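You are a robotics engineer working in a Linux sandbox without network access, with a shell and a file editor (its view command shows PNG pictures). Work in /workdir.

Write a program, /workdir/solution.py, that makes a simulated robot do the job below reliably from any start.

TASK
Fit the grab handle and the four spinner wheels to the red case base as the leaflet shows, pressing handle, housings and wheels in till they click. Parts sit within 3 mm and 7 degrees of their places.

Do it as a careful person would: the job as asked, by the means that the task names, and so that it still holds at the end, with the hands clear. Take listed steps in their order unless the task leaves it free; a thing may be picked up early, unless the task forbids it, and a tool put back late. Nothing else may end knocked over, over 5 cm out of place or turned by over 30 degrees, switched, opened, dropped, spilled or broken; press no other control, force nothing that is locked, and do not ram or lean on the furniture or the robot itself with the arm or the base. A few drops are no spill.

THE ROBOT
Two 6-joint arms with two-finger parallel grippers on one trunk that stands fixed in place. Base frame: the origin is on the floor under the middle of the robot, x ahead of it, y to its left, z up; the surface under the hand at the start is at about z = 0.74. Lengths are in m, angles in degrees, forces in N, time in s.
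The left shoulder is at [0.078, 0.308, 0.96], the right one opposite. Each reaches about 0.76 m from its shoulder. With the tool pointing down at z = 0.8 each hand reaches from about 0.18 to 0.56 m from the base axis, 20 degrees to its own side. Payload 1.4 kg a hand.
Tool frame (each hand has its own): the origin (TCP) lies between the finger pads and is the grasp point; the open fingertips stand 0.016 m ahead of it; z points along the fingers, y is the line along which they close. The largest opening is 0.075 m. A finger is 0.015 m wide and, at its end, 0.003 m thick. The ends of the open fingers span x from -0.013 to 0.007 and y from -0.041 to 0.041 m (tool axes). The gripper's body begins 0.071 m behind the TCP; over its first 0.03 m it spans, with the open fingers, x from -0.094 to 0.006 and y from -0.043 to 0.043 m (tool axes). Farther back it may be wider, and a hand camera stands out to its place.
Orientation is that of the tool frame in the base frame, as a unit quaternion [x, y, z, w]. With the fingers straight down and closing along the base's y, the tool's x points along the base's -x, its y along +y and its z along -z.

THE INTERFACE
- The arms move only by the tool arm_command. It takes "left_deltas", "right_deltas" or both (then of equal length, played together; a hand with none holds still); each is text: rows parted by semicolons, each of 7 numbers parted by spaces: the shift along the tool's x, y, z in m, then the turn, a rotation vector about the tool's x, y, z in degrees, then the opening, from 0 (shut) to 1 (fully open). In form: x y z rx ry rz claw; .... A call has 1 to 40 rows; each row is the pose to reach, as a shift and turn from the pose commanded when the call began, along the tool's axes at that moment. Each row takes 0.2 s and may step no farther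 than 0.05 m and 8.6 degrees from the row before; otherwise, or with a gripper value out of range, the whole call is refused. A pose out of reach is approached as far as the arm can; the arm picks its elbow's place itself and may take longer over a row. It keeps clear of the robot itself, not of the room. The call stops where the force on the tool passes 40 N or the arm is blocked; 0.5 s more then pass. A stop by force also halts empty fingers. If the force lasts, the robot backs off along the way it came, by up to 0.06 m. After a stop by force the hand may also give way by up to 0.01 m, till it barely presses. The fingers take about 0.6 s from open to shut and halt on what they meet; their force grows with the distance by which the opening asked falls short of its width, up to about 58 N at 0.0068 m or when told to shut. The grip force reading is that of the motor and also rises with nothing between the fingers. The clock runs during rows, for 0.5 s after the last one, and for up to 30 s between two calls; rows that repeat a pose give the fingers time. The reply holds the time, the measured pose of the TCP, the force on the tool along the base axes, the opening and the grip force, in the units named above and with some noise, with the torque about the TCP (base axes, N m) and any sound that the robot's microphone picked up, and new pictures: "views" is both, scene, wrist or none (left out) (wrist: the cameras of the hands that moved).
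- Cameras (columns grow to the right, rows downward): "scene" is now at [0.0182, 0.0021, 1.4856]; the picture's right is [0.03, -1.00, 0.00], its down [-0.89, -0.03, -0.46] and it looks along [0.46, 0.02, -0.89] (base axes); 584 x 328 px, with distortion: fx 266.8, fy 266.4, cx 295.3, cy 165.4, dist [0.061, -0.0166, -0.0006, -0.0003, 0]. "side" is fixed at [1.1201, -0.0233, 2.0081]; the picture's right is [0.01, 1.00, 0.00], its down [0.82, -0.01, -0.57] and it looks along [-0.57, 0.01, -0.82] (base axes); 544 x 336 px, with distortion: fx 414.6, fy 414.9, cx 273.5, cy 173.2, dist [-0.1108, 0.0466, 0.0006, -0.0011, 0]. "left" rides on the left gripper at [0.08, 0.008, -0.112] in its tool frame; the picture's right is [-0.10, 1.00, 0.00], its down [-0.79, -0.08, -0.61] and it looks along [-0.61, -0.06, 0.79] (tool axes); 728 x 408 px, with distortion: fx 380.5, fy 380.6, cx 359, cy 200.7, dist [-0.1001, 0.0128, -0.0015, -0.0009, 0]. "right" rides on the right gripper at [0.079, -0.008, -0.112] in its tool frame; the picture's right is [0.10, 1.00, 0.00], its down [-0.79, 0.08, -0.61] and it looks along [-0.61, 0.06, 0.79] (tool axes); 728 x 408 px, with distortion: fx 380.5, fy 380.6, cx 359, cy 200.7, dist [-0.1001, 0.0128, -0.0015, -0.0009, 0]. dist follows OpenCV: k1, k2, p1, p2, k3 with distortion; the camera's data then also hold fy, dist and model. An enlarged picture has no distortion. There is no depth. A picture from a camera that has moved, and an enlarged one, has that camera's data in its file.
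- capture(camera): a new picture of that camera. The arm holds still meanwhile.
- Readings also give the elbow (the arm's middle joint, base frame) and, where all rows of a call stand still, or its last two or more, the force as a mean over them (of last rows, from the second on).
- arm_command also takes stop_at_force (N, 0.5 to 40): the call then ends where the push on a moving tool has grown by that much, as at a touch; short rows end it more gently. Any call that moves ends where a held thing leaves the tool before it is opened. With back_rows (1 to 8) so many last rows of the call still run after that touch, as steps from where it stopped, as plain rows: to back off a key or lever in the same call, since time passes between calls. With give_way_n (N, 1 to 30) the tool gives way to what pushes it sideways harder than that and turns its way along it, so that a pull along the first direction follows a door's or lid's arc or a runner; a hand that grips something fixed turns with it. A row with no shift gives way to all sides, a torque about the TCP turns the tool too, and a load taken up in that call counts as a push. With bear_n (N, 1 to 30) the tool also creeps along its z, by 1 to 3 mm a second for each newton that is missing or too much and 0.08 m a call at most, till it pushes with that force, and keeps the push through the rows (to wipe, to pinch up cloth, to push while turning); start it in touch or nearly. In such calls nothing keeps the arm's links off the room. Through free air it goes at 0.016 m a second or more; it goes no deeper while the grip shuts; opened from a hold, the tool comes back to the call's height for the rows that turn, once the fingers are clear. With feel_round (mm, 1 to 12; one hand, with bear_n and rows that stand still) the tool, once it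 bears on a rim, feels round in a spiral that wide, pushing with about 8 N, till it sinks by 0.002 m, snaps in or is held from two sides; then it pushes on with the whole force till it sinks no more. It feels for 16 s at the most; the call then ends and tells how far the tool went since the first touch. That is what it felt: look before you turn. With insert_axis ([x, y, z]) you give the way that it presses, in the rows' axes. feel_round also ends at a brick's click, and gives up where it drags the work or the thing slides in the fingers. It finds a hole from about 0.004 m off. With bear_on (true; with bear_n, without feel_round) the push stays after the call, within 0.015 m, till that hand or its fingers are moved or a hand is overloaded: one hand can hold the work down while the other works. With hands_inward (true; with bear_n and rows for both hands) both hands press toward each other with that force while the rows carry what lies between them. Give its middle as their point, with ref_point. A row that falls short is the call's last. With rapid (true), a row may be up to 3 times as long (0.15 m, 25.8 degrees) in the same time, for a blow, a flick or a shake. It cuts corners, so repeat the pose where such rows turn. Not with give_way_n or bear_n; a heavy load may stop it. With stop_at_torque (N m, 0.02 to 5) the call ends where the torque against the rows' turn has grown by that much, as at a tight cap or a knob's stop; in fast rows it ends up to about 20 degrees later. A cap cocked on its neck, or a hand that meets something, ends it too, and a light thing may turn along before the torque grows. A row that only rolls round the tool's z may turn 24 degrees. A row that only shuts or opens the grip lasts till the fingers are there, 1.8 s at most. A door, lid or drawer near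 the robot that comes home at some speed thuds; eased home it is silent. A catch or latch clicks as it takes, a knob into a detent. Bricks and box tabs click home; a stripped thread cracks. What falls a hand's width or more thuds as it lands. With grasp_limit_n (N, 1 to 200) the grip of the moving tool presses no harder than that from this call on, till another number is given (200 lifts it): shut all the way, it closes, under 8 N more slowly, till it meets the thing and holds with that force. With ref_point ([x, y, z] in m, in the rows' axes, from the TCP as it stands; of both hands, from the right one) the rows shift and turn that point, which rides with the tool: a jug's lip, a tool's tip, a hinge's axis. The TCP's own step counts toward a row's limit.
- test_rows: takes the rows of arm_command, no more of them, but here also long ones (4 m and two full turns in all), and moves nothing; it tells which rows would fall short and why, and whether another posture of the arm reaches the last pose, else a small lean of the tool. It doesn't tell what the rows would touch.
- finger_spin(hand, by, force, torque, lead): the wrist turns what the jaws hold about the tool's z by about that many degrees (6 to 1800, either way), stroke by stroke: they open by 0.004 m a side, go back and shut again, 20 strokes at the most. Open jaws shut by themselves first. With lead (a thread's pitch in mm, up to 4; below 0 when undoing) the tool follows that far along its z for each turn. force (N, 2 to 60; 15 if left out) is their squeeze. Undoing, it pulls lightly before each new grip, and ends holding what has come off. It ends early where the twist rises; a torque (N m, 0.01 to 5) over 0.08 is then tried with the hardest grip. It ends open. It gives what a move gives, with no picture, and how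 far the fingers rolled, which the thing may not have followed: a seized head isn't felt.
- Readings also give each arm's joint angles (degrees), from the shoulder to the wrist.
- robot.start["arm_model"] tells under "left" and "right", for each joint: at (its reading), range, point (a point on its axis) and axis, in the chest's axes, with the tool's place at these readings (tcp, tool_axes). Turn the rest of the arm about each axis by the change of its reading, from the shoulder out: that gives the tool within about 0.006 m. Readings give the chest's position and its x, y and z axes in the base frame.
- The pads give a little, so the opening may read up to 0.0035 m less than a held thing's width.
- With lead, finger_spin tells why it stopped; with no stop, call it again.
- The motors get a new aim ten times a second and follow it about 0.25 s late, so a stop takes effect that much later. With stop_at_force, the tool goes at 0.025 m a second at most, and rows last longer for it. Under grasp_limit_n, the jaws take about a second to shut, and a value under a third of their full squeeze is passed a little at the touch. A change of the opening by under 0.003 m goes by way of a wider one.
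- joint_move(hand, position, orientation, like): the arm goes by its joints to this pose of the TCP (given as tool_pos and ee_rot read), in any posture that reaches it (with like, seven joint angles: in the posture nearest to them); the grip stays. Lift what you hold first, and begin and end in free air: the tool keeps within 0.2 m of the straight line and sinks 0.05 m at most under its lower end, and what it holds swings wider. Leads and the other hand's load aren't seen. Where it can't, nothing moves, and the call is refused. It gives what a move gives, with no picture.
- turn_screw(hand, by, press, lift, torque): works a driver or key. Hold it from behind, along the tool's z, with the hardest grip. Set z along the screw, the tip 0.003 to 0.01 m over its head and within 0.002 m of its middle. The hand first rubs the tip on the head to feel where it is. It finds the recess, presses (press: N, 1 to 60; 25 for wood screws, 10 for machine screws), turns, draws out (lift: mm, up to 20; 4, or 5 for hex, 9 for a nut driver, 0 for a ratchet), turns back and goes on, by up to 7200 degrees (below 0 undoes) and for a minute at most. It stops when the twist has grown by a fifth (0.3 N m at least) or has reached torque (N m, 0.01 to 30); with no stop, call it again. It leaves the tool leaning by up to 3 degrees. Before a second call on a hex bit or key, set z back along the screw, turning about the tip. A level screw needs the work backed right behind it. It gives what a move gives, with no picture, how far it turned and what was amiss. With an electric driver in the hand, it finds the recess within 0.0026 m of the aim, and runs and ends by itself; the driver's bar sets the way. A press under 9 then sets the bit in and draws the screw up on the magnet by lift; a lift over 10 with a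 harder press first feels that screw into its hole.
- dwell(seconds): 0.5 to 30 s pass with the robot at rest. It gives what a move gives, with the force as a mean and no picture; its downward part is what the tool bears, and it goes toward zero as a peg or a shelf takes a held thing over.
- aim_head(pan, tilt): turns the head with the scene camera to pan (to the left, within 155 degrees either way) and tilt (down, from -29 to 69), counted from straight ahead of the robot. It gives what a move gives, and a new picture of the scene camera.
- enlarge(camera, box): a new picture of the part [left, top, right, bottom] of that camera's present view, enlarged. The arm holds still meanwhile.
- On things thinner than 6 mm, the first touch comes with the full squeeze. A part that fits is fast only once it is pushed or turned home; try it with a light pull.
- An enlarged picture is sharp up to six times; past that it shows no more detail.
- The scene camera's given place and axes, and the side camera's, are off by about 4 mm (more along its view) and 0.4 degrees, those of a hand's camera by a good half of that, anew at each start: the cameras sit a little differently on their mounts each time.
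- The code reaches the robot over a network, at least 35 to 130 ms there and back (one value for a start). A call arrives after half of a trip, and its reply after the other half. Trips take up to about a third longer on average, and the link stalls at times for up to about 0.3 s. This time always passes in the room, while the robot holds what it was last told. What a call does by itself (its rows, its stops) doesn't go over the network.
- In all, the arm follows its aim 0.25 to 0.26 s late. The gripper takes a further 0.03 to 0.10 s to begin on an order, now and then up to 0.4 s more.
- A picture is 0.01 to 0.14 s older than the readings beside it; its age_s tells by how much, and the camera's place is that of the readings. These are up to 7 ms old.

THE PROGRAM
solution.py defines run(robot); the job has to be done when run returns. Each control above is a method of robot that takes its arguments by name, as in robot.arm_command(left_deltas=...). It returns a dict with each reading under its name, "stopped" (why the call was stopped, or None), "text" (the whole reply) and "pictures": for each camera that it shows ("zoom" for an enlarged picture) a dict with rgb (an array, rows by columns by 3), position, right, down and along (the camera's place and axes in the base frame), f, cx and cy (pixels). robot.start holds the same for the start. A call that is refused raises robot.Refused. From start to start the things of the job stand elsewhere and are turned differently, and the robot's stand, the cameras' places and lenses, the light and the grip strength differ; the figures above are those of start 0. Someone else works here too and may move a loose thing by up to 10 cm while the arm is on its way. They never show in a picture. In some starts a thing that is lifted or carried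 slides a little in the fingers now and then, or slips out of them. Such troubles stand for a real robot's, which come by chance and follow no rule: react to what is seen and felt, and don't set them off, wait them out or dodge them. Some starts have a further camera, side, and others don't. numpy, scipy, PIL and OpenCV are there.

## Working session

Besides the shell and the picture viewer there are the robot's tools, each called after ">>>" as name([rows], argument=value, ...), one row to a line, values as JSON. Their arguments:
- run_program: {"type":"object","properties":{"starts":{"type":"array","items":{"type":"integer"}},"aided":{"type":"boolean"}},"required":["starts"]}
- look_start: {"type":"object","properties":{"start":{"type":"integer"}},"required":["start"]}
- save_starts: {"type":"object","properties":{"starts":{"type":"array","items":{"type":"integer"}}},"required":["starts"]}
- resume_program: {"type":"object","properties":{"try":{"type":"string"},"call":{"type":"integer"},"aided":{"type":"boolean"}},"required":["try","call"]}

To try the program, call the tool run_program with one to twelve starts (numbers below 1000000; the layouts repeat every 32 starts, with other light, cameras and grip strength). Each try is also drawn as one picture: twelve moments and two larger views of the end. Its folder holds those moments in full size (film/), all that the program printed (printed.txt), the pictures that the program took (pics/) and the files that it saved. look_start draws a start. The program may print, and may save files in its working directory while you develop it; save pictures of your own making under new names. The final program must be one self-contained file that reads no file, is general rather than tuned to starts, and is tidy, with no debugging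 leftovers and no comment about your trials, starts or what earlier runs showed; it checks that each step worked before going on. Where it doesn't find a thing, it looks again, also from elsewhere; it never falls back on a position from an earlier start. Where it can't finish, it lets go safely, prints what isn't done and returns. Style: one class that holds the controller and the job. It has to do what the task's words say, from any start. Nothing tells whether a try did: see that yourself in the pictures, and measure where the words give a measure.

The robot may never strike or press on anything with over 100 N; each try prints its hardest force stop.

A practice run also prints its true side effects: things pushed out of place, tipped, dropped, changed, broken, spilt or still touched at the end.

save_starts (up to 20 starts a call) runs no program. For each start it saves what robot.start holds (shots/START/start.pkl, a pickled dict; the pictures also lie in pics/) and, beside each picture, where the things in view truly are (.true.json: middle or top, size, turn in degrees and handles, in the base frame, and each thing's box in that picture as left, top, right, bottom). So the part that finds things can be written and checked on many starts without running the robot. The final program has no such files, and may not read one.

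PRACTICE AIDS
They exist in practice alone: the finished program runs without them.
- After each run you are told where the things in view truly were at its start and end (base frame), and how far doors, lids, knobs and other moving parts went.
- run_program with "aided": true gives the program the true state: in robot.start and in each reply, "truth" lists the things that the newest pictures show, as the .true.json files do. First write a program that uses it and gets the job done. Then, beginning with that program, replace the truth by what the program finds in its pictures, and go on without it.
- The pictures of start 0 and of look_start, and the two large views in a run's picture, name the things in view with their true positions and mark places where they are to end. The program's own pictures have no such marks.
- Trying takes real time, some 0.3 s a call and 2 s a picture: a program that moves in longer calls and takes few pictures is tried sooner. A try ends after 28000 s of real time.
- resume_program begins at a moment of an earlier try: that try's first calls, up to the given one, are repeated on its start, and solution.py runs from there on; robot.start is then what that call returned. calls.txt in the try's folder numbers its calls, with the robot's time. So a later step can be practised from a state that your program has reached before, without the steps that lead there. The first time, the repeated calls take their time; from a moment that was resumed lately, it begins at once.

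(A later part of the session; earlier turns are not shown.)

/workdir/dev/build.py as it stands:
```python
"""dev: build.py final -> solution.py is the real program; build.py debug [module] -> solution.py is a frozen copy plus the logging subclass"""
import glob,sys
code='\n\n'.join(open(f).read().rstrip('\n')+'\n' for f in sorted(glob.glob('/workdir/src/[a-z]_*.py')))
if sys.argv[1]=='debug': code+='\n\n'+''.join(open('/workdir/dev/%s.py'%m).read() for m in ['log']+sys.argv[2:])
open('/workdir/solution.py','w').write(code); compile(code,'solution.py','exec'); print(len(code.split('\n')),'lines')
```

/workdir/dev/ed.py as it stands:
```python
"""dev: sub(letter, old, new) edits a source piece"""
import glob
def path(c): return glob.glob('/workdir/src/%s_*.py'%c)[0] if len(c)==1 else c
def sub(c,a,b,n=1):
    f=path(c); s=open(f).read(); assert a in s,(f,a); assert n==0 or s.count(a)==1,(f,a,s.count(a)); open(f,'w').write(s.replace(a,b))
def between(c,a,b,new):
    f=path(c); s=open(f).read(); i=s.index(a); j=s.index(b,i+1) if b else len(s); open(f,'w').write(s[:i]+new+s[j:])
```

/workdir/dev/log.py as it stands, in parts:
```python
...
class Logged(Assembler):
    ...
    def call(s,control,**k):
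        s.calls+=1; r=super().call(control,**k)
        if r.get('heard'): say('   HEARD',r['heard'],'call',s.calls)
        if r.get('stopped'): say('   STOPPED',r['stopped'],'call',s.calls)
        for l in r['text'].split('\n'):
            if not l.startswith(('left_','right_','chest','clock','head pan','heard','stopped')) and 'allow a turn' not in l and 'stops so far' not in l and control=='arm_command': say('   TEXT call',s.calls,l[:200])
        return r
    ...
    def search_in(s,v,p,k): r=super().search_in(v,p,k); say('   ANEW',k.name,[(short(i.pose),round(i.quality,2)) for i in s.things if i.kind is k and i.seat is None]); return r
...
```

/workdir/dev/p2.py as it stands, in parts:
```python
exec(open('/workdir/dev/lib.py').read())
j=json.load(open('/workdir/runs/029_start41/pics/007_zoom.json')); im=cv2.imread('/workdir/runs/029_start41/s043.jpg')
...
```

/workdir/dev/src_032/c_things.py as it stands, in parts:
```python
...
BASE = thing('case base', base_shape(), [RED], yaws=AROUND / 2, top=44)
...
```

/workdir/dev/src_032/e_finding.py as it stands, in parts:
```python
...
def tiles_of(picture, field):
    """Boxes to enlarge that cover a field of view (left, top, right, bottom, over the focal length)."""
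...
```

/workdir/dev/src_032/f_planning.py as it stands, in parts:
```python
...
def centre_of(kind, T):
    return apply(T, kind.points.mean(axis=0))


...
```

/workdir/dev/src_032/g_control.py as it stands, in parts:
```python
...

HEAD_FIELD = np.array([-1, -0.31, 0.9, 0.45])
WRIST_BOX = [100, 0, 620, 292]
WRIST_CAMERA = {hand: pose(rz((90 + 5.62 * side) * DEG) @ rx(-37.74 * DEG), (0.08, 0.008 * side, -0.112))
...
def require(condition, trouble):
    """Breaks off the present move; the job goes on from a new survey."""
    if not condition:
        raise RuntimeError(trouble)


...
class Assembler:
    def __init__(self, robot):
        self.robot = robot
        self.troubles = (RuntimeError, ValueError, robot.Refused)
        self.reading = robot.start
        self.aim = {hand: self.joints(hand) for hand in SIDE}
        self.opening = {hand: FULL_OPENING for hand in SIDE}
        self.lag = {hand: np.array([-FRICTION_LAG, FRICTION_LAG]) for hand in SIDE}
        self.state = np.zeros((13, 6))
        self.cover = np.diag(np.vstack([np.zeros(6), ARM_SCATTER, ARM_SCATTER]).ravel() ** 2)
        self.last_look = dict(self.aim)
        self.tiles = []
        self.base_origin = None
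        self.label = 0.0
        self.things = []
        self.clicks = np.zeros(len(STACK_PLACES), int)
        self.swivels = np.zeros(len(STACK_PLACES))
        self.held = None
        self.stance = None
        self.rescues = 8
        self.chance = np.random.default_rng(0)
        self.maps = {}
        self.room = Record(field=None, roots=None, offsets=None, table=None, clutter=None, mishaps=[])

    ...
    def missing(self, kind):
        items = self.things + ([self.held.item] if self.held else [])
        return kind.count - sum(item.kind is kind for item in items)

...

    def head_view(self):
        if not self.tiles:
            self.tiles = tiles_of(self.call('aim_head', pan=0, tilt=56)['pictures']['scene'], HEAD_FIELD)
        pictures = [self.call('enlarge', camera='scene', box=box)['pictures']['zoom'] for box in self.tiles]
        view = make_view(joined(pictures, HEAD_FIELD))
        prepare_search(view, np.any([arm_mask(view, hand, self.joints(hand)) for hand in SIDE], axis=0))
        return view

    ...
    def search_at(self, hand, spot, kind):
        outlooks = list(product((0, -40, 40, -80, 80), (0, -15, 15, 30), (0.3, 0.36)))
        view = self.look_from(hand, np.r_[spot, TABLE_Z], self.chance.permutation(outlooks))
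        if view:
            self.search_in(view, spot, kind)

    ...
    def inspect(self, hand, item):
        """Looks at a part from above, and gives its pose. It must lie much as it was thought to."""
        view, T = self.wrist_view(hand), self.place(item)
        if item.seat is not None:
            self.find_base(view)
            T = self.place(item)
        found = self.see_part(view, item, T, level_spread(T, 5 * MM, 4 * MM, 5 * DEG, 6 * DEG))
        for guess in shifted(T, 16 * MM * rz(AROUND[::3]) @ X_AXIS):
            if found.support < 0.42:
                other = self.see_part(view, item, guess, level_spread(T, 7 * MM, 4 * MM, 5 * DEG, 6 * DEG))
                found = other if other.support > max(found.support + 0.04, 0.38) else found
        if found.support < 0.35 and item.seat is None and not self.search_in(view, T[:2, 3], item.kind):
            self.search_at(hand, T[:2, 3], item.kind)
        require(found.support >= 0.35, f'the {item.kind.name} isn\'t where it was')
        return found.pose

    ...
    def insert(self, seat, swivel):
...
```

```bash
cd /workdir && cat > /tmp/e1.py <<'EOF'
import sys; sys.path.insert(0,'/workdir/dev')
from ed import *
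sub('g',"HEAD_FIELD = np.array([-1, -0.31, 0.9, 0.45])\n","HEAD_AIM, HEAD_FIELD = np.array([0.0, 56.0]), np.array([-1, -0.31, 0.9, 0.45])\n")
sub('g',"        self.tiles = []\n","        self.head_aim, self.tiles = None, []\n")
sub('g',"""    def head_view(self):
        if not self.tiles:
            self.tiles = tiles_of(self.call('aim_head', pan=0, tilt=56)['pictures']['scene'], HEAD_FIELD)
""","""    def head_view(self):
        \"\"\"The table as the head sees it; from another angle each time while the base is lost.\"\"\"
        aim = HEAD_AIM + (self.chance.uniform((-15, -6), (15, 6)) if self.tiles and self.missing(BASE) else 0)
        if not np.array_equal(aim, self.head_aim):
            picture = self.call('aim_head', pan=float(aim[0]), tilt=float(aim[1]))['pictures']['scene']
            self.head_aim, self.tiles = aim, tiles_of(picture, HEAD_FIELD)
""")
sub('g',"""        if found.support < 0.35 and item.seat is None and not self.search_in(view, T[:2, 3], item.kind):
            self.search_at(hand, T[:2, 3], item.kind)
        require(found.support >= 0.35, f'the {item.kind.name} isn\\'t where it was')
""","""        there = found.support >= 0.35 and norm(centre_of(item.kind, found.pose) - centre_of(item.kind, T)) < 0.033
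        if not there and item.seat is None and not self.search_in(view, T[:2, 3], item.kind):
            self.search_at(hand, T[:2, 3], item.kind)
        require(there, f'the {item.kind.name} isn\\'t where it was')
""")
EOF
python3 /tmp/e1.py && awk 'length>120' src/*.py; python3 dev/unused.py; cat dev/log.py; grep -h "inspect" runs/03[0-2]*/log.txt | head -5
```

```text
unused def __init__
import time, pickle, traceback
np.set_printoptions(precision=1, suppress=True, linewidth=200)
K6=np.r_[[1000]*3,[57.3]*3]
LOG=open('log.txt','a',buffering=1)
def say(*a): print(*a,file=LOG)
FITS=[]; TRACE=open('trace.txt','a',buffering=1)
_fit=fit_shape
def fit_shape(view,shape,guess,cover,screens=(),passes=3):
    f=_fit(view,shape,guess,cover,screens,passes); f.count=len(edge_samples(view,shape,f.pose,screens).edge) if passes>3 else 0
    if passes>3: view.__dict__.setdefault('fits',[]).append((shape,f,screens)); FITS.append((f,guess))
    return f
def overlay(view,items):
    im=(255*(cv2.cvtColor(view.rgb,cv2.COLOR_RGB2BGR)/255.)**.7).astype(np.uint8)
    for k,(shape,T,sc) in enumerate(items):
        s=edge_samples(view,shape,T,sc,spacing=4.0,most=3000)
        if len(s.edge):
            p=np.rint(edge_lines(view,shape,T,s)[0]).astype(int); im[p[:,1],p[:,0]]=[(0,255,255),(255,255,0),(255,0,255)][k%3]
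    return im
def short(T): return '(%.3f %.3f %.3f)'%tuple(T[:3,3])
def tilt_of(T): return np.arccos(np.clip(-T[2,2],-1,1))/DEG
class Logged(Assembler):
    n=0; view=None; calls=0; t0=time.time()
    def call(s,control,**k):
        s.calls+=1; r=super().call(control,**k)
        if r.get('heard'): say('   HEARD',r['heard'],'call',s.calls)
        if r.get('stopped'): say('   STOPPED',r['stopped'],'call',s.calls)
        for l in r['text'].split('\n'):
            if not l.startswith(('left_','right_','chest','clock','head pan','heard','stopped')) and 'allow a turn' not in l and 'stops so far' not in l and control=='arm_command': say('   TEXT call',s.calls,l[:200])
        return r
    def flush(s):
        v=s.view; s.view=None
        if v is not None:
            cv2.imwrite('w%03d.jpg'%v.n,overlay(v,[(a,f.pose,c) for a,f,c in getattr(v,'fits',[])]),[1,85])
    def wrist_view(s,h):
        s.flush(); v=super().wrist_view(h); s.n+=1; v.n=s.n; v.call=s.calls; s.view=v
        say(' look w%03d call %d'%(s.n,s.calls),h,np.rint(s.joints(h)/DEG).astype(int)); return v
    def report(s,tag):
        say('   %s'%tag,' | '.join('%.2f n%d %s'%(f.support,f.count,twist_to(g,f.pose)*K6) for f,g in FITS)); FITS.clear()
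    def see_base(s,v,*a):
        t0=inv(s.base())@s.tool(v.hand); r=super().see_base(v,*a); n=len(FITS); say('   base %.2f n%d %stool corr'%(FITS[-1][0].support,FITS[-1][0].count,'try%d '%n*(n>1)),twist_to(t0,inv(s.base())@s.tool(v.hand))*K6); FITS.clear(); return r
    def see_fingers(s,v): r=super().see_fingers(v); s.report('fingers'); return r
    def see_held(s,v):
        try: return super().see_held(v)
        finally: s.report('held')
    def see_part(s,*a): r=super().see_part(*a); s.report('part'); return r
    def trim(s,h,T,p,slack,tries=4):
        c=s.calls; e=super().trim(h,T,p,slack,tries); now=s.tool(h)
        say('   trim %.1f in %d'%(e,s.calls-c),*([np.r_[apply(now,p)-apply(T,p),rotvec(now[:3,:3]@T[:3,:3].T)]*K6,'lag',(s.aim[h]-s.joints(h))/DEG,s.reading[h+'_contact_force']] if e>3 else [])); return e
    def follow(s,h,goals):
        super().follow(h,goals); print(s.calls,h[0],*np.round(np.r_[goals[-1],s.aim[h],s.joints(h),s.links(h)]/DEG,2),file=TRACE)
    def press(s,h,p,F): say('   press',F); return super().press(h,p,F)
    def off_seat(s,seat): o=super().off_seat(seat); say('   off',o*K6); return o
    def set_opening(s,h,o): super().set_opening(h,o); say('   opening %.1f -> %.1f call %d'%(o*1e3,s.reading[h+'_width']*1e3,s.calls))
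    def survey(s):
        s.flush(); t=time.process_time(); v=super().survey(); s.n+=1
        say('SURVEY s%03d call %d clock %.0f real %.0f cpu %.0f (+%.1f)'%(s.n,s.calls,s.reading['clock'],time.time()-s.t0,time.process_time(),time.process_time()-t),'missing',[k.name for k in PARTS+STANDS+[LEAFLET] for _ in range(s.missing(k))],
            ' '.join('%s%.2f'%(i.kind.name.split()[-1][:2],i.quality) for i in s.things if i.seat is None))
        cv2.imwrite('s%03d.jpg'%s.n,overlay(v,[(i.kind.shape,inv(v.pose)@s.place(i),()) for i in s.things]),[1,85])
        s.dump(); return v
    def dump(s):
        d=dict(vars(s)); [d.pop(k,0) for k in ('robot','view','reading','troubles')]
        pack=lambda i: {**vars(i),'kind':i.kind.name}
        d['things']=[pack(i) for i in s.things]; d['room']={**vars(s.room),'field':None,'clutter':np.uint8(s.room.clutter*100+.5)}
        d['held']=s.held and {**vars(s.held),'item':pack(s.held.item)}; d.pop('truth',0); d['maps']={}
        import gzip; pickle.dump(d,gzip.open('state%04d.pk'%s.calls,'wb',1))
    def plan(s,kind):
        t=time.process_time(); p=super().plan(kind)
        return s.tell(p,t,'PLAN')
    def plan_rescue(s): t=time.process_time(); return s.tell(super().plan_rescue(),t,'PLAN RESCUE')
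    def tell(s,p,t,tag):
        if p and p.action==s.push: say(tag,'skew 77 %s %s %s up 0 risk %.1f tilt %.0f'%(p.item.kind.name,p.hand,short(p.item.pose),p.risk,tilt_of(p.stance)),'shift',p.shift*1e3)
        elif p: kind=p.item.kind; say(tag,'skew %.0f'%(p.skew/DEG if p.action==s.carry else 99),'%s %s %s up %.0f risk %.1f tilt %.0f cpu %.1f'%(kind.name,p.hand,short(s.place(p.item)),np.arccos(np.clip(s.place(p.item)[2,2],-1,1))/DEG,p.risk,tilt_of(s.place(p.item)@p.grip),time.process_time()-t))
        return p
    def choose_grip(s,plan,T):
        g,w,o=super().choose_grip(plan,T); say('   grip w%.1f open %.1f tilt %.0f'%(w*1e3,o*1e3,tilt_of(T@g)),g[:3,3]*1e3); return g,w,o
    def choose_station(s,st):
        c=super().choose_station(st)
        if c: say('STATION',short(c[0].pose),'table' if c[0].seat is None else 'seat','final' if c[0].final else 'relay','onward %.1f tilt %.0f call %d'%(c[0].onward,tilt_of(c[0].pose@c[1]@inv(s.held.grip)),s.calls))
        return c
    def settle(s,seat,sw): item=s.held.item; super().settle(seat,sw); say('CHECKED',item.kind.name,'done' if s.fitted(item) else 'not done','swivel %.1f'%(s.swivel_of(item)/DEG),s.clicks)
    def audit(s,v):
        b=[(id(i),i.kind.name) for i in s.seated()]; sw=s.swivels.copy(); super().audit(v); a=[(id(i),i.kind.name) for i in s.seated()]
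        if a!=b or (sw!=s.swivels).any(): say('AUDIT lost',[x[1] for x in b if x not in a],'gained',[x[1] for x in a if x not in b],(s.swivels-sw)/DEG)
    def search_in(s,v,p,k): r=super().search_in(v,p,k); say('   ANEW',k.name,[(short(i.pose),round(i.quality,2)) for i in s.things if i.kind is k and i.seat is None]); return r
    def face_label(s): say('LABEL %.2f'%s.label,'yaw %.0f'%(np.arctan2(s.base()[1,0],s.base()[0,0])/DEG)); super().face_label()
    def recover(s):
        tb=traceback.format_exc().strip(); say('SETBACK call',s.calls,tb.split('\n')[-1],'' if 'RuntimeError' in tb else '\n'+tb); s.flush(); super().recover()
    def finish(s): super().finish(); s.flush(); say('END clock %.0f real %.0f cpu %.0f'%(s.reading['clock'],time.time()-s.t0,time.process_time()))
def run(robot): Logged(robot).run()
```

```bash
cd /workdir && cat > dev/lostbase.py <<'EOF'

_track=Assembler.track
COUNT=[0]
def track(s,view,kinds):
    if kinds[0] is BASE:
        COUNT[0]+=1
        if COUNT[0] in (1,5): s.things=[i for i in s.things if i.kind is not BASE]; return
    _track(s,view,kinds)
Assembler.track=track
MOST_MOVES=6
EOF
python3 dev/build.py debug lostbase
```

```text
2211 lines
```

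>>> run_program(starts=[3,9])

```text
start 3: the program ran to its end; ended at 225 s after 162 calls; force stops 0; side effects: none; picture: runs/033_start3/film.png
truly, at the start (base frame, m): red case base middle [0.398, -0.012, 0.767], turned 87.0 degrees; wheel fork middle [0.222, 0.149, 0.753], turned -56.0 degrees; wheel fork middle [0.565, 0.299, 0.754], turned 7.0 degrees; wheel fork middle [0.434, 0.344, 0.754], turned 132.0 degrees; wheel fork middle [0.282, 0.429, 0.754], turned 4.0 degrees; swivel housing middle [0.232, 0.08, 0.754], turned 82.0 degrees; twin wheel middle [0.317, -0.231, 0.765], turned -101.0 degrees; swivel housing middle [0.242, 0.287, 0.754], turned 49.0 degrees; twin wheel middle [0.603, -0.328, 0.765], turned 62.0 degrees; swivel housing middle [0.599, 0.352, 0.754], turned 126.0 degrees; twin wheel middle [0.203, -0.047, 0.765], turned -103.0 degrees; swivel housing middle [0.335, 0.302, 0.754], turned 78.0 degrees; twin wheel middle [0.417, -0.449, 0.765], turned 12.0 degrees; grab handle middle [0.253, -0.334, 0.758], turned 164.0 degrees; wheel stand middle [0.425, -0.3, 0.745], turned -90.0 degrees; fork stand middle [0.45, 0.255, 0.752], turned -90.0 degrees
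truly, at the end (base frame, m): red case base middle [0.398, -0.012, 0.767], turned 87.0 degrees; wheel fork middle [0.222, 0.149, 0.753], turned -56.0 degrees; wheel fork middle [0.565, 0.299, 0.754], turned 7.0 degrees; wheel fork middle [0.434, 0.344, 0.754], turned 132.0 degrees; wheel fork middle [0.282, 0.429, 0.754], turned 4.0 degrees; swivel housing middle [0.233, 0.085, 0.754], turned 84.0 degrees; twin wheel middle [0.317, -0.231, 0.765], turned -101.0 degrees; swivel housing middle [0.249, 0.29, 0.754], turned 45.0 degrees; twin wheel middle [0.603, -0.328, 0.765], turned 62.0 degrees; swivel housing middle [0.599, 0.352, 0.754], turned 126.0 degrees; twin wheel middle [0.236, 0.027, 0.765], turned -135.0 degrees; swivel housing middle [0.461, 0.097, 0.798], turned -3.0 degrees; twin wheel middle [0.417, -0.449, 0.765], turned 12.0 degrees; grab handle middle [0.398, -0.012, 0.803], turned -93.0 degrees
Setback: can't find the base
Setback: the twin wheel isn't where it was
Setback: can't find the base
Setback: the left arm stopped: stopped in row 4 (left hand): the held thing left the tool; the commanded pose is now the measured one
Not fitted: 3 x swivel housing, 4 x wheel fork, 4 x twin wheel

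start 9: the program ran to its end; ended at 228 s after 196 calls; force stops 0; side effects: none; picture: runs/033_start9/film.png
truly, at the start (base frame, m): red case base middle [0.441, 0.111, 0.767], turned -37.0 degrees; wheel fork middle [0.646, 0.456, 0.754], turned 77.0 degrees; wheel fork middle [0.614, 0.398, 0.754], turned -36.0 degrees; wheel fork middle [0.424, 0.521, 0.754], turned -110.0 degrees; wheel fork middle [0.477, 0.293, 0.754], turned 143.0 degrees; swivel housing middle [0.401, 0.351, 0.754], turned 143.0 degrees; twin wheel middle [0.687, -0.201, 0.765], turned 19.0 degrees; swivel housing middle [0.312, 0.598, 0.754], turned 82.0 degrees; twin wheel middle [0.726, -0.112, 0.765], turned 170.0 degrees; swivel housing middle [0.365, 0.458, 0.754], turned 109.0 degrees; twin wheel middle [0.398, -0.249, 0.765], turned 44.0 degrees; swivel housing middle [0.483, 0.591, 0.754], turned -144.0 degrees; twin wheel middle [0.489, -0.291, 0.765], turned 11.0 degrees; grab handle middle [0.382, -0.129, 0.758], turned 58.0 degrees; fork stand middle [0.55, 0.405, 0.752], turned -90.0 degrees; wheel stand middle [0.525, -0.15, 0.745], turned -90.0 degrees
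truly, at the end (base frame, m): red case base middle [0.44, 0.112, 0.767], turned -37.0 degrees; wheel fork middle [0.646, 0.456, 0.754], turned 77.0 degrees; wheel fork middle [0.614, 0.398, 0.754], turned -36.0 degrees; wheel fork middle [0.424, 0.521, 0.754], turned -110.0 degrees; wheel fork middle [0.477, 0.293, 0.754], turned 143.0 degrees; swivel housing middle [0.564, 0.09, 0.798], turned 143.0 degrees; twin wheel middle [0.687, -0.201, 0.765], turned 19.0 degrees; swivel housing middle [0.312, 0.598, 0.754], turned 82.0 degrees; twin wheel middle [0.726, -0.112, 0.765], turned 170.0 degrees; swivel housing middle [0.496, -0.001, 0.798], turned 53.0 degrees; twin wheel middle [0.398, -0.249, 0.765], turned 44.0 degrees; swivel housing middle [0.317, 0.133, 0.798], turned 143.0 degrees; twin wheel middle [0.489, -0.291, 0.765], turned 11.0 degrees; grab handle middle [0.44, 0.112, 0.803], turned 143.0 degrees
Setback: can't find the base
Setback: can't find the base
Not fitted: 1 x swivel housing, 4 x wheel fork, 4 x twin wheel
```

```bash
cd /workdir && rm -rf dev/src_034 && cp -r src dev/src_034 && python3 dev/build.py final && grep -n -E "open\(|pickle|imwrite|import |print\(" solution.py && md5sum solution.py
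```

```text
2110 lines
9:from contextlib import suppress
10:from functools import partial
11:from itertools import product
12:from types import SimpleNamespace as Record
14:import cv2
15:import numpy as np
16:from numpy.linalg import inv, norm
17:from scipy.ndimage import gaussian_filter1d
18:from scipy.spatial.transform import Rotation
2084:                print('Setback:', trouble)
2105:        print('Not fitted: ' + ', '.join(undone) if undone else 'All parts are fitted.')
056c9732e4296b8b18c26f9cf94c9d8e  solution.py
```

>>> run_program(starts=[24,25,26,27,28,29,30,31])

```text
start 24: the program ran to its end; ended at 882 s after 737 calls; force stops 0; side effects: none; picture: runs/034_start24/film.png
truly, at the start (base frame, m): red case base middle [0.41, 0.006, 0.767], turned 9.0 degrees; wheel fork middle [0.461, 0.306, 0.754], turned -57.0 degrees; wheel fork middle [0.608, 0.211, 0.754], turned -178.0 degrees; wheel fork middle [0.637, 0.311, 0.754], turned -166.0 degrees; wheel fork middle [0.468, 0.143, 0.754], turned 99.0 degrees; swivel housing middle [0.32, 0.436, 0.754], turned -55.0 degrees; twin wheel middle [0.391, -0.441, 0.765], turned -140.0 degrees; swivel housing middle [0.257, 0.18, 0.754], turned -83.0 degrees; twin wheel middle [0.411, -0.154, 0.765], turned 87.0 degrees; swivel housing middle [0.364, 0.212, 0.754], turned -107.0 degrees; twin wheel middle [0.328, -0.201, 0.765], turned -25.0 degrees; swivel housing middle [0.46, 0.403, 0.754], turned 28.0 degrees; twin wheel middle [0.633, -0.35, 0.765], turned 144.0 degrees; grab handle middle [0.296, -0.315, 0.758], turned 36.0 degrees; wheel stand middle [0.475, -0.3, 0.745], turned -90.0 degrees; fork stand middle [0.485, 0.228, 0.752], turned -92.0 degrees
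truly, at the end (base frame, m): red case base middle [0.409, 0.009, 0.766], turned 8.0 degrees; wheel fork middle [0.289, 0.053, 0.823], turned 9.0 degrees; wheel fork middle [0.306, -0.06, 0.823], turned 8.0 degrees; wheel fork middle [0.511, 0.086, 0.823], turned 8.0 degrees; wheel fork middle [0.527, -0.027, 0.823], turned 9.0 degrees; swivel housing middle [0.29, 0.049, 0.798], turned -82.0 degrees; twin wheel middle [0.304, -0.051, 0.844], turned 8.0 degrees; swivel housing middle [0.306, -0.064, 0.798], turned -81.0 degrees; twin wheel middle [0.51, 0.094, 0.844], turned 8.0 degrees; swivel housing middle [0.511, 0.081, 0.798], turned -82.0 degrees; twin wheel middle [0.526, -0.019, 0.844], turned -171.0 degrees; swivel housing middle [0.528, -0.032, 0.798], turned 8.0 degrees; twin wheel middle [0.287, 0.062, 0.844], turned -171.0 degrees; grab handle middle [0.409, 0.009, 0.803], turned 8.0 degrees
All parts are fitted.

start 25: the program ran to its end; ended at 906 s after 759 calls; force stops 0; side effects: none; picture: runs/034_start25/film.png
truly, at the start (base frame, m): red case base middle [0.469, -0.028, 0.767], turned -88.0 degrees; wheel fork middle [0.611, 0.353, 0.754], turned 89.0 degrees; wheel fork middle [0.283, 0.277, 0.753], turned -51.0 degrees; wheel fork middle [0.467, 0.363, 0.754], turned 132.0 degrees; wheel fork middle [0.591, 0.277, 0.754], turned 89.0 degrees; swivel housing middle [0.386, 0.217, 0.754], turned -14.0 degrees; twin wheel middle [0.313, -0.139, 0.765], turned 61.0 degrees; swivel housing middle [0.254, 0.205, 0.754], turned -17.0 degrees; twin wheel middle [0.261, -0.367, 0.765], turned -8.0 degrees; swivel housing middle [0.276, 0.114, 0.754], turned 72.0 degrees; twin wheel middle [0.603, -0.425, 0.765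], turned 164.0 degrees; swivel housing middle [0.396, 0.398, 0.754], turned -177.0 degrees; twin wheel middle [0.257, 0.011, 0.765], turned 93.0 degrees; grab handle middle [0.252, -0.258, 0.758], turned 87.0 degrees; wheel stand middle [0.475, -0.3, 0.745], turned -90.0 degrees; fork stand middle [0.5, 0.255, 0.752], turned -90.0 degrees
truly, at the end (base frame, m): red case base middle [0.467, -0.026, 0.766], turned -87.0 degrees; wheel fork middle [0.534, -0.136, 0.823], turned -87.0 degrees; wheel fork middle [0.42, -0.141, 0.823], turned -88.0 degrees; wheel fork middle [0.409, 0.083, 0.823], turned -87.0 degrees; wheel fork middle [0.523, 0.089, 0.823], turned -87.0 degrees; swivel housing middle [0.519, 0.088, 0.798], turned 3.0 degrees; twin wheel middle [0.532, 0.089, 0.844], turned 93.0 degrees; swivel housing middle [0.405, 0.083, 0.798], turned 93.0 degrees; twin wheel middle [0.542, -0.135, 0.844], turned 92.0 degrees; swivel housing middle [0.53, -0.136, 0.798], turned 3.0 degrees; twin wheel middle [0.429, -0.141, 0.844], turned -87.0 degrees; swivel housing middle [0.416, -0.141, 0.798], turned 93.0 degrees; twin wheel middle [0.418, 0.083, 0.844], turned 93.0 degrees; grab handle middle [0.467, -0.026, 0.803], turned 93.0 degrees
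Setback: no place to put the wheel fork
Setback: can't make out the wheel fork in the hand
Setback: the twin wheel isn't where it was
All parts are fitted.

start 26: the program ran to its end; ended at 942 s after 724 calls; force stops 0; side effects: none; picture: runs/034_start26/film.png
truly, at the start (base frame, m): red case base middle [0.405, -0.02, 0.767], turned -90.0 degrees; wheel fork middle [0.444, 0.181, 0.755], turned 149.0 degrees; wheel fork middle [0.58, 0.085, 0.754], turned -85.0 degrees; wheel fork middle [0.735, 0.246, 0.754], turned -138.0 degrees; wheel fork middle [0.533, 0.031, 0.754], turned 33.0 degrees; swivel housing middle [0.255, 0.081, 0.754], turned -105.0 degrees; twin wheel middle [0.251, -0.104, 0.765], turned -110.0 degrees; swivel housing middle [0.517, 0.395, 0.754], turned 178.0 degrees; twin wheel middle [0.503, -0.452, 0.765], turned -78.0 degrees; swivel housing middle [0.29, 0.397, 0.754], turned 136.0 degrees; twin wheel middle [0.313, -0.402, 0.765], turned -37.0 degrees; swivel housing middle [0.348, 0.254, 0.754], turned 25.0 degrees; twin wheel middle [0.387, -0.377, 0.768], turned 177.0 degrees; grab handle middle [0.292, -0.262, 0.758], turned 135.0 degrees; fork stand middle [0.509, 0.259, 0.752], turned -86.0 degrees; wheel stand middle [0.474, -0.32, 0.745], turned -83.0 degrees
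truly, at the end (base frame, m): red case base middle [0.405, -0.02, 0.766], turned -90.0 degrees; wheel fork middle [0.466, -0.132, 0.823], turned -90.0 degrees; wheel fork middle [0.352, 0.092, 0.823], turned -90.0 degrees; wheel fork middle [0.352, -0.132, 0.823], turned -91.0 degrees; wheel fork middle [0.467, 0.091, 0.823], turned -89.0 degrees; swivel housing middle [0.462, -0.132, 0.798], turned 180.0 degrees; twin wheel middle [0.36, -0.133, 0.844], turned -90.0 degrees; swivel housing middle [0.348, -0.132, 0.798], turned 90.0 degrees; twin wheel middle [0.475, 0.091, 0.844], turned -90.0 degrees; swivel housing middle [0.462, 0.092, 0.798], turned 180.0 degrees; twin wheel middle [0.474, -0.132, 0.844], turned 90.0 degrees; swivel housing middle [0.348, 0.092, 0.798], turned 0.0 degrees; twin wheel middle [0.361, 0.092, 0.844], turned 90.0 degrees; grab handle middle [0.405, -0.02, 0.803], turned -90.0 degrees
All parts are fitted.

start 27: the program ran to its end; ended at 871 s after 701 calls; force stops 0; side effects: none; picture: runs/034_start27/film.png
truly, at the start (base frame, m): red case base middle [0.397, 0.123, 0.767], turned -87.0 degrees; wheel fork middle [0.553, 0.499, 0.754], turned -150.0 degrees; wheel fork middle [0.365, 0.51, 0.754], turned -44.0 degrees; wheel fork middle [0.586, 0.44, 0.755], turned 148.0 degrees; wheel fork middle [0.349, 0.332, 0.754], turned 81.0 degrees; swivel housing middle [0.304, 0.382, 0.754], turned -12.0 degrees; twin wheel middle [0.524, -0.205, 0.772], turned 97.0 degrees; swivel housing middle [0.305, 0.56, 0.754], turned 5.0 degrees; twin wheel middle [0.505, -0.313, 0.765], turned -45.0 degrees; swivel housing middle [0.629, 0.436, 0.754], turned 55.0 degrees; twin wheel middle [0.546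, 0.191, 0.765], turned -30.0 degrees; swivel housing middle [0.247, 0.293, 0.754], turned -172.0 degrees; twin wheel middle [0.312, -0.316, 0.765], turned 114.0 degrees; grab handle middle [0.323, -0.131, 0.758], turned -25.0 degrees; wheel stand middle [0.485, -0.141, 0.745], turned -94.0 degrees; fork stand middle [0.5, 0.405, 0.752], turned -90.0 degrees
truly, at the end (base frame, m): red case base middle [0.394, 0.122, 0.766], turned -86.0 degrees; wheel fork middle [0.348, 0.006, 0.823], turned -88.0 degrees; wheel fork middle [0.462, 0.014, 0.823], turned -87.0 degrees; wheel fork middle [0.334, 0.23, 0.823], turned -89.0 degrees; wheel fork middle [0.448, 0.238, 0.823], turned -86.0 degrees; swivel housing middle [0.344, 0.007, 0.798], turned -177.0 degrees; twin wheel middle [0.343, 0.23, 0.844], turned 92.0 degrees; swivel housing middle [0.33, 0.23, 0.798], turned -176.0 degrees; twin wheel middle [0.47, 0.014, 0.844], turned -87.0 degrees; swivel housing middle [0.457, 0.014, 0.798], turned 94.0 degrees; twin wheel middle [0.456, 0.238, 0.844], turned 94.0 degrees; swivel housing middle [0.443, 0.237, 0.798], turned 3.0 degrees; twin wheel middle [0.357, 0.007, 0.844], turned 93.0 degrees; grab handle middle [0.394, 0.122, 0.803], turned -87.0 degrees
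All parts are fitted.

start 28: the program ran to its end; ended at 925 s after 758 calls; force stops 0; side effects: none; picture: runs/034_start28/film.png
truly, at the start (base frame, m): red case base middle [0.443, -0.028, 0.767], turned -90.0 degrees; wheel fork middle [0.421, 0.397, 0.754], turned 84.0 degrees; wheel fork middle [0.56, 0.357, 0.754], turned -173.0 degrees; wheel fork middle [0.577, 0.145, 0.754], turned 23.0 degrees; wheel fork middle [0.445, 0.154, 0.754], turned 127.0 degrees; swivel housing middle [0.297, 0.03, 0.754], turned -78.0 degrees; twin wheel middle [0.652, -0.209, 0.765], turned 174.0 degrees; swivel housing middle [0.421, 0.31, 0.754], turned 133.0 degrees; twin wheel middle [0.477, -0.457, 0.765], turned -111.0 degrees; swivel housing middle [0.309, 0.199, 0.754], turned 140.0 degrees; twin wheel middle [0.494, -0.206, 0.765], turned -10.0 degrees; swivel housing middle [0.314, 0.388, 0.754], turned -176.0 degrees; twin wheel middle [0.583, -0.069, 0.765], turned -95.0 degrees; grab handle middle [0.366, -0.409, 0.758], turned 96.0 degrees; fork stand middle [0.55, 0.255, 0.752], turned -90.0 degrees; wheel stand middle [0.525, -0.3, 0.745], turned -90.0 degrees
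truly, at the end (base frame, m): red case base middle [0.439, -0.024, 0.766], turned -90.0 degrees; wheel fork middle [0.499, 0.088, 0.823], turned -89.0 degrees; wheel fork middle [0.385, 0.087, 0.823], turned -89.0 degrees; wheel fork middle [0.501, -0.136, 0.823], turned -90.0 degrees; wheel fork middle [0.387, -0.137, 0.823], turned -90.0 degrees; swivel housing middle [0.496, -0.136, 0.798], turned -90.0 degrees; twin wheel middle [0.396, -0.137, 0.844], turned -90.0 degrees; swivel housing middle [0.495, 0.088, 0.798], turned 1.0 degrees; twin wheel middle [0.509, -0.136, 0.844], turned -90.0 degrees; swivel housing middle [0.381, 0.087, 0.798], turned 1.0 degrees; twin wheel middle [0.508, 0.089, 0.844], turned 90.0 degrees; swivel housing middle [0.382, -0.137, 0.798], turned 0.0 degrees; twin wheel middle [0.394, 0.087, 0.844], turned -90.0 degrees; grab handle middle [0.439, -0.024, 0.803], turned -89.0 degrees
Setback: the swivel housing isn't where it was
Setback: can't get at the wheel fork
All parts are fitted.

start 29: the program ran to its end; ended at 963 s after 773 calls; force stops 0; side effects: none; picture: runs/034_start29/film.png
truly, at the start (base frame, m): red case base middle [0.318, 0.012, 0.767], turned -86.0 degrees; wheel fork middle [0.375, 0.465, 0.754], turned 119.0 degrees; wheel fork middle [0.46, 0.136, 0.754], turned 112.0 degrees; wheel fork middle [0.539, 0.303, 0.754], turned 150.0 degrees; wheel fork middle [0.204, 0.354, 0.754], turned 153.0 degrees; swivel housing middle [0.226, 0.247, 0.754], turned 14.0 degrees; twin wheel middle [0.564, -0.276, 0.765], turned 65.0 degrees; swivel housing middle [0.313, 0.478, 0.754], turned 141.0 degrees; twin wheel middle [0.341, -0.421, 0.765], turned -129.0 degrees; swivel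 housing middle [0.336, 0.231, 0.754], turned -93.0 degrees; twin wheel middle [0.271, -0.21, 0.765], turned 153.0 degrees; swivel housing middle [0.322, 0.344, 0.754], turned -78.0 degrees; twin wheel middle [0.293, -0.308, 0.765], turned -144.0 degrees; grab handle middle [0.197, -0.267, 0.758], turned 77.0 degrees; wheel stand middle [0.425, -0.25, 0.745], turned -90.0 degrees; fork stand middle [0.45, 0.305, 0.752], turned -90.0 degrees
truly, at the end (base frame, m): red case base middle [0.318, 0.014, 0.766], turned -87.0 degrees; wheel fork middle [0.272, -0.101, 0.823], turned -87.0 degrees; wheel fork middle [0.373, 0.129, 0.823], turned -87.0 degrees; wheel fork middle [0.386, -0.095, 0.823], turned -87.0 degrees; wheel fork middle [0.259, 0.122, 0.823], turned -87.0 degrees; swivel housing middle [0.268, -0.101, 0.798], turned 94.0 degrees; twin wheel middle [0.394, -0.095, 0.844], turned 93.0 degrees; swivel housing middle [0.381, -0.095, 0.798], turned 93.0 degrees; twin wheel middle [0.382, 0.129, 0.844], turned -87.0 degrees; swivel housing middle [0.255, 0.122, 0.798], turned -177.0 degrees; twin wheel middle [0.28, -0.101, 0.844], turned 93.0 degrees; swivel housing middle [0.368, 0.129, 0.798], turned 3.0 degrees; twin wheel middle [0.267, 0.123, 0.844], turned -87.0 degrees; grab handle middle [0.318, 0.014, 0.803], turned -86.0 degrees
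Setback: the wheel fork didn't go in
Setback: the left arm stopped: stopped in row 20 (left hand): the held thing left the tool; the commanded pose is now the measured one
All parts are fitted.

start 30: the program ran to its end; ended at 933 s after 733 calls; force stops 0; side effects: none; picture: runs/034_start30/film.png
truly, at the start (base frame, m): red case base middle [0.455, 0.08, 0.767], turned -90.0 degrees; wheel fork middle [0.66, 0.465, 0.754], turned 15.0 degrees; wheel fork middle [0.603, 0.459, 0.754], turned -112.0 degrees; wheel fork middle [0.448, 0.498, 0.754], turned 75.0 degrees; wheel fork middle [0.587, 0.176, 0.754], turned 91.0 degrees; swivel housing middle [0.302, 0.191, 0.754], turned 161.0 degrees; twin wheel middle [0.611, 0.107, 0.765], turned -47.0 degrees; swivel housing middle [0.338, 0.288, 0.754], turned 150.0 degrees; twin wheel middle [0.62, -0.011, 0.765], turned -158.0 degrees; swivel housing middle [0.337, 0.472, 0.754], turned -138.0 degrees; twin wheel middle [0.304, -0.053, 0.765], turned 31.0 degrees; swivel housing middle [0.412, 0.373, 0.754], turned 171.0 degrees; twin wheel middle [0.353, -0.297, 0.765], turned -65.0 degrees; grab handle middle [0.347, -0.153, 0.758], turned 168.0 degrees; fork stand middle [0.55, 0.355, 0.752], turned -90.0 degrees; wheel stand middle [0.525, -0.2, 0.745], turned -90.0 degrees
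truly, at the end (base frame, m): red case base middle [0.452, 0.082, 0.766], turned -91.0 degrees; wheel fork middle [0.4, 0.194, 0.823], turned -90.0 degrees; wheel fork middle [0.512, -0.031, 0.823], turned -90.0 degrees; wheel fork middle [0.514, 0.193, 0.823], turned -90.0 degrees; wheel fork middle [0.398, -0.03, 0.823], turned -91.0 degrees; swivel housing middle [0.51, 0.193, 0.798], turned -1.0 degrees; twin wheel middle [0.409, 0.194, 0.844], turned 90.0 degrees; swivel housing middle [0.394, -0.03, 0.798], turned 180.0 degrees; twin wheel middle [0.406, -0.03, 0.844], turned 89.0 degrees; swivel housing middle [0.508, -0.031, 0.798], turned 179.0 degrees; twin wheel middle [0.523, 0.193, 0.844], turned 90.0 degrees; swivel housing middle [0.396, 0.194, 0.798], turned 90.0 degrees; twin wheel middle [0.521, -0.031, 0.844], turned -91.0 degrees; grab handle middle [0.452, 0.082, 0.803], turned -90.0 degrees
Setback: the grab handle isn't where it was
All parts are fitted.

start 31: the program ran to its end; ended at 988 s after 782 calls; force stops 0; side effects: none; picture: runs/034_start31/film.png
truly, at the start (base frame, m): red case base middle [0.389, -0.017, 0.767], turned -91.0 degrees; wheel fork middle [0.449, 0.364, 0.754], turned 146.0 degrees; wheel fork middle [0.459, 0.198, 0.775], turned -32.0 degrees; wheel fork middle [0.411, 0.405, 0.754], turned -59.0 degrees; wheel fork middle [0.597, 0.332, 0.753], turned 91.0 degrees; swivel housing middle [0.287, 0.217, 0.754], turned 109.0 degrees; twin wheel middle [0.431, -0.279, 0.771], turned -177.0 degrees; swivel housing middle [0.286, 0.371, 0.754], turned -35.0 degrees; twin wheel middle [0.325, -0.224, 0.765], turned 122.0 degrees; swivel housing middle [0.375, 0.206, 0.754],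 turned -91.0 degrees; twin wheel middle [0.533, -0.431, 0.765], turned -34.0 degrees; swivel housing middle [0.634, 0.304, 0.754], turned -48.0 degrees; twin wheel middle [0.445, -0.425, 0.765], turned -161.0 degrees; grab handle middle [0.332, -0.373, 0.758], turned 72.0 degrees; wheel stand middle [0.493, -0.288, 0.745], turned -94.0 degrees; fork stand middle [0.494, 0.254, 0.752], turned -77.0 degrees
truly, at the end (base frame, m): red case base middle [0.389, -0.017, 0.766], turned -91.0 degrees; wheel fork middle [0.452, 0.094, 0.823], turned -91.0 degrees; wheel fork middle [0.338, 0.096, 0.823], turned -92.0 degrees; wheel fork middle [0.448, -0.13, 0.823], turned -91.0 degrees; wheel fork middle [0.334, -0.128, 0.823], turned -91.0 degrees; swivel housing middle [0.448, 0.094, 0.798], turned -1.0 degrees; twin wheel middle [0.347, 0.096, 0.844], turned -91.0 degrees; swivel housing middle [0.334, 0.096, 0.798], turned -1.0 degrees; twin wheel middle [0.456, -0.13, 0.844], turned 89.0 degrees; swivel housing middle [0.33, -0.128, 0.798], turned -91.0 degrees; twin wheel middle [0.461, 0.094, 0.844], turned 89.0 degrees; swivel housing middle [0.444, -0.13, 0.798], turned -91.0 degrees; twin wheel middle [0.343, -0.128, 0.844], turned -91.0 degrees; grab handle middle [0.389, -0.017, 0.803], turned 89.0 degrees
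Setback: the wheel fork isn't where it was
Setback: the wheel fork isn't where it was
Setback: the wheel fork isn't where it was
Setback: the wheel fork isn't where it was
Setback: the wheel fork isn't where it was
Setback: the wheel fork isn't where it was
All parts are fitted.
```

```bash
cd /workdir && ls runs/034_start31 runs/034_start31/pics | head -20; head -c 1500 runs/034_start31/calls.txt; for s in 24 25 26 27 28 29 30 31; do echo "== $s"; grep -c . runs/034_start$s/calls.txt; grep -i -o -E "thud|pop|left the tool|crack" runs/034_start$s/calls.txt | sort | uniq -c; done
```

```text
runs/034_start31:
calls.txt
film
film.png
pics
printed.txt
solution.py

runs/034_start31/pics:
000_left.json
000_left.png
000_right.json
000_right.png
000_scene.json
000_scene.png
000_side.json
000_side.png
006_scene.json
006_scene.png
007_zoom.json
1 0.8 s joint_move
2 1.5 s joint_move
3 4.5 s arm_command
4 7.7 s arm_command
5 8.8 s aim_head
6 8.9 s enlarge
7 8.9 s enlarge
8 9.0 s enlarge
9 9.0 s enlarge
10 9.1 s enlarge
11 9.2 s enlarge
12 26.0 s arm_command
13 26.0 s enlarge
14 28.9 s arm_command
15 28.9 s enlarge
16 32.8 s arm_command
17 32.9 s enlarge
18 38.5 s arm_command
19 39.3 s joint_move
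20 43.5 s arm_command
21 43.5 s enlarge
22 46.3 s arm_command
23 46.3 s enlarge
24 50.1 s arm_command
25 50.1 s enlarge
26 55.5 s arm_command
27 56.3 s joint_move
28 56.4 s enlarge
29 56.4 s enlarge
30 56.5 s enlarge
31 56.5 s enlarge
32 56.5 s enlarge
33 56.6 s enlarge
34 63.9 s arm_command
35 64.0 s enlarge
36 65.4 s arm_command
37 65.5 s enlarge
38 67.1 s arm_command
39 68.1 s arm_command
40 69.4 s arm_command
41 70.4 s arm_command
42 70.4 s enlarge
43 74.2 s arm_command
44 74.2 s enlarge
45 75.6 s arm_command
46 75.8 s enlarge
47 77.0 s arm_command
48 77.7 s arm_command
49 78.5 s arm_command
50 79.2 s arm_command
51 79.3 s enlarge
52 80.2 s arm_command
53 80.3 s enlarge
54 81.2 s arm_command
55 82.4 s arm_command
56 83.5 s arm_command
57 84.5 s arm_command
58 85.4 s arm_command
59 87.2 s arm_command
60 87.2 s enlarge
61 92.9 s arm_command
62 93.9 s arm_command
63 94.6 s joint_move
64 94.7 s enlarge
65 94.7 s enlarge
66 94.8 s enlarge
67 94.8 s enlarge
68 94.9 s enlarge
69 94.9 s enlarge
70 100.8 s arm_command
71 100.9 s enlarge
72 102.3 s arm_command
73 102.3 s enlarge
74 103.8 s arm_command
75 105.2 s arm_command
76 106.6== 24
737
== 25
759
== 26
724
== 27
701
== 28
758
== 29
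773
== 30
733
== 31
782
```

View /workdir/runs/034_start31/film.png

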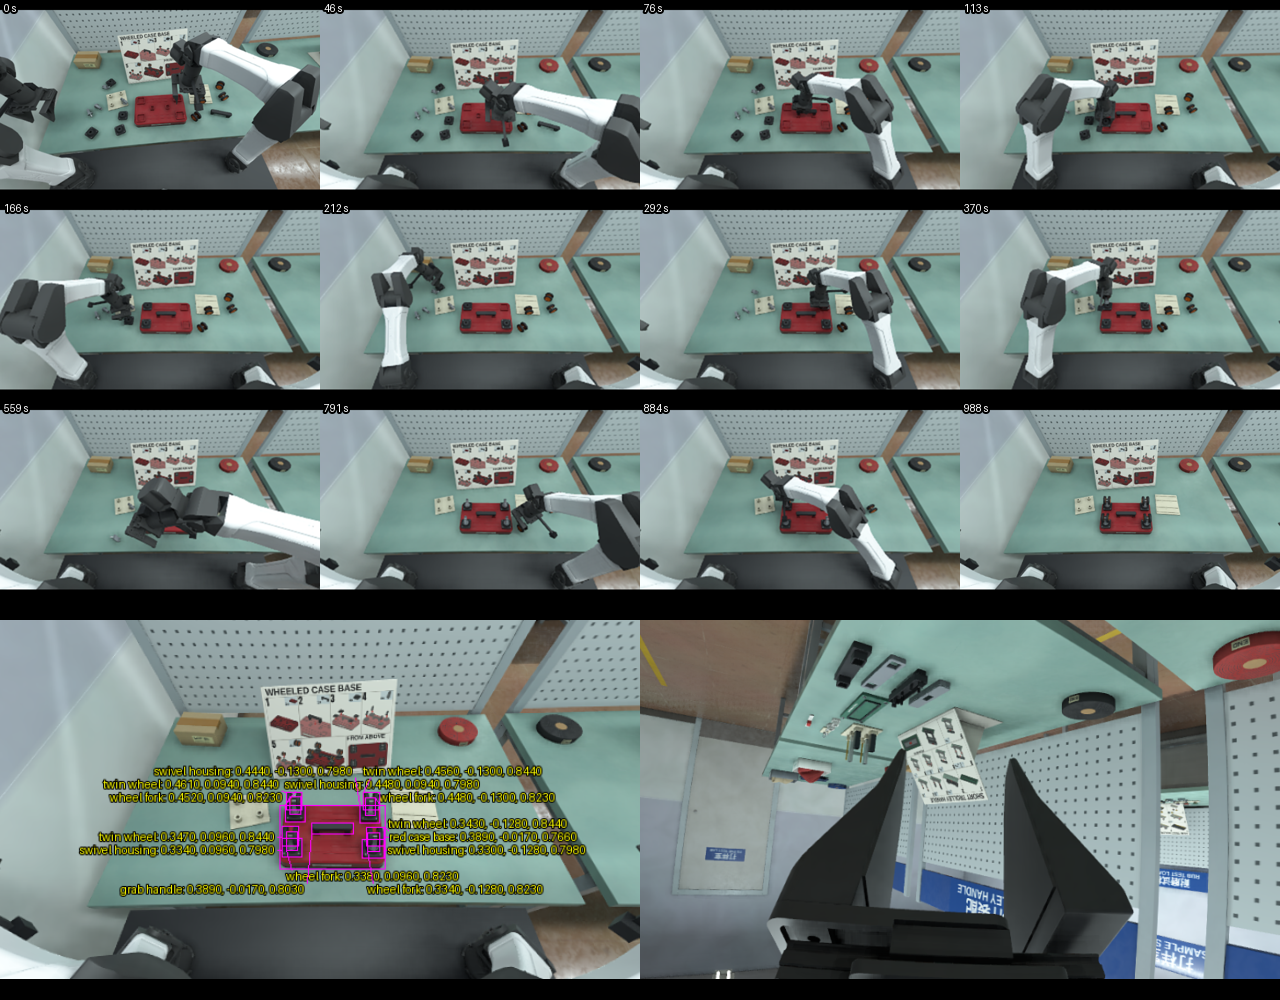

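```bash
cd /workdir && cp solution.py dev/final_034.py && python3 dev/build.py debug && df -h /workdir | tail -1 && du -sh runs
```

```text
2201 lines
/dev/vda        252G   10G   72G  13% /
8.5G	runs
```

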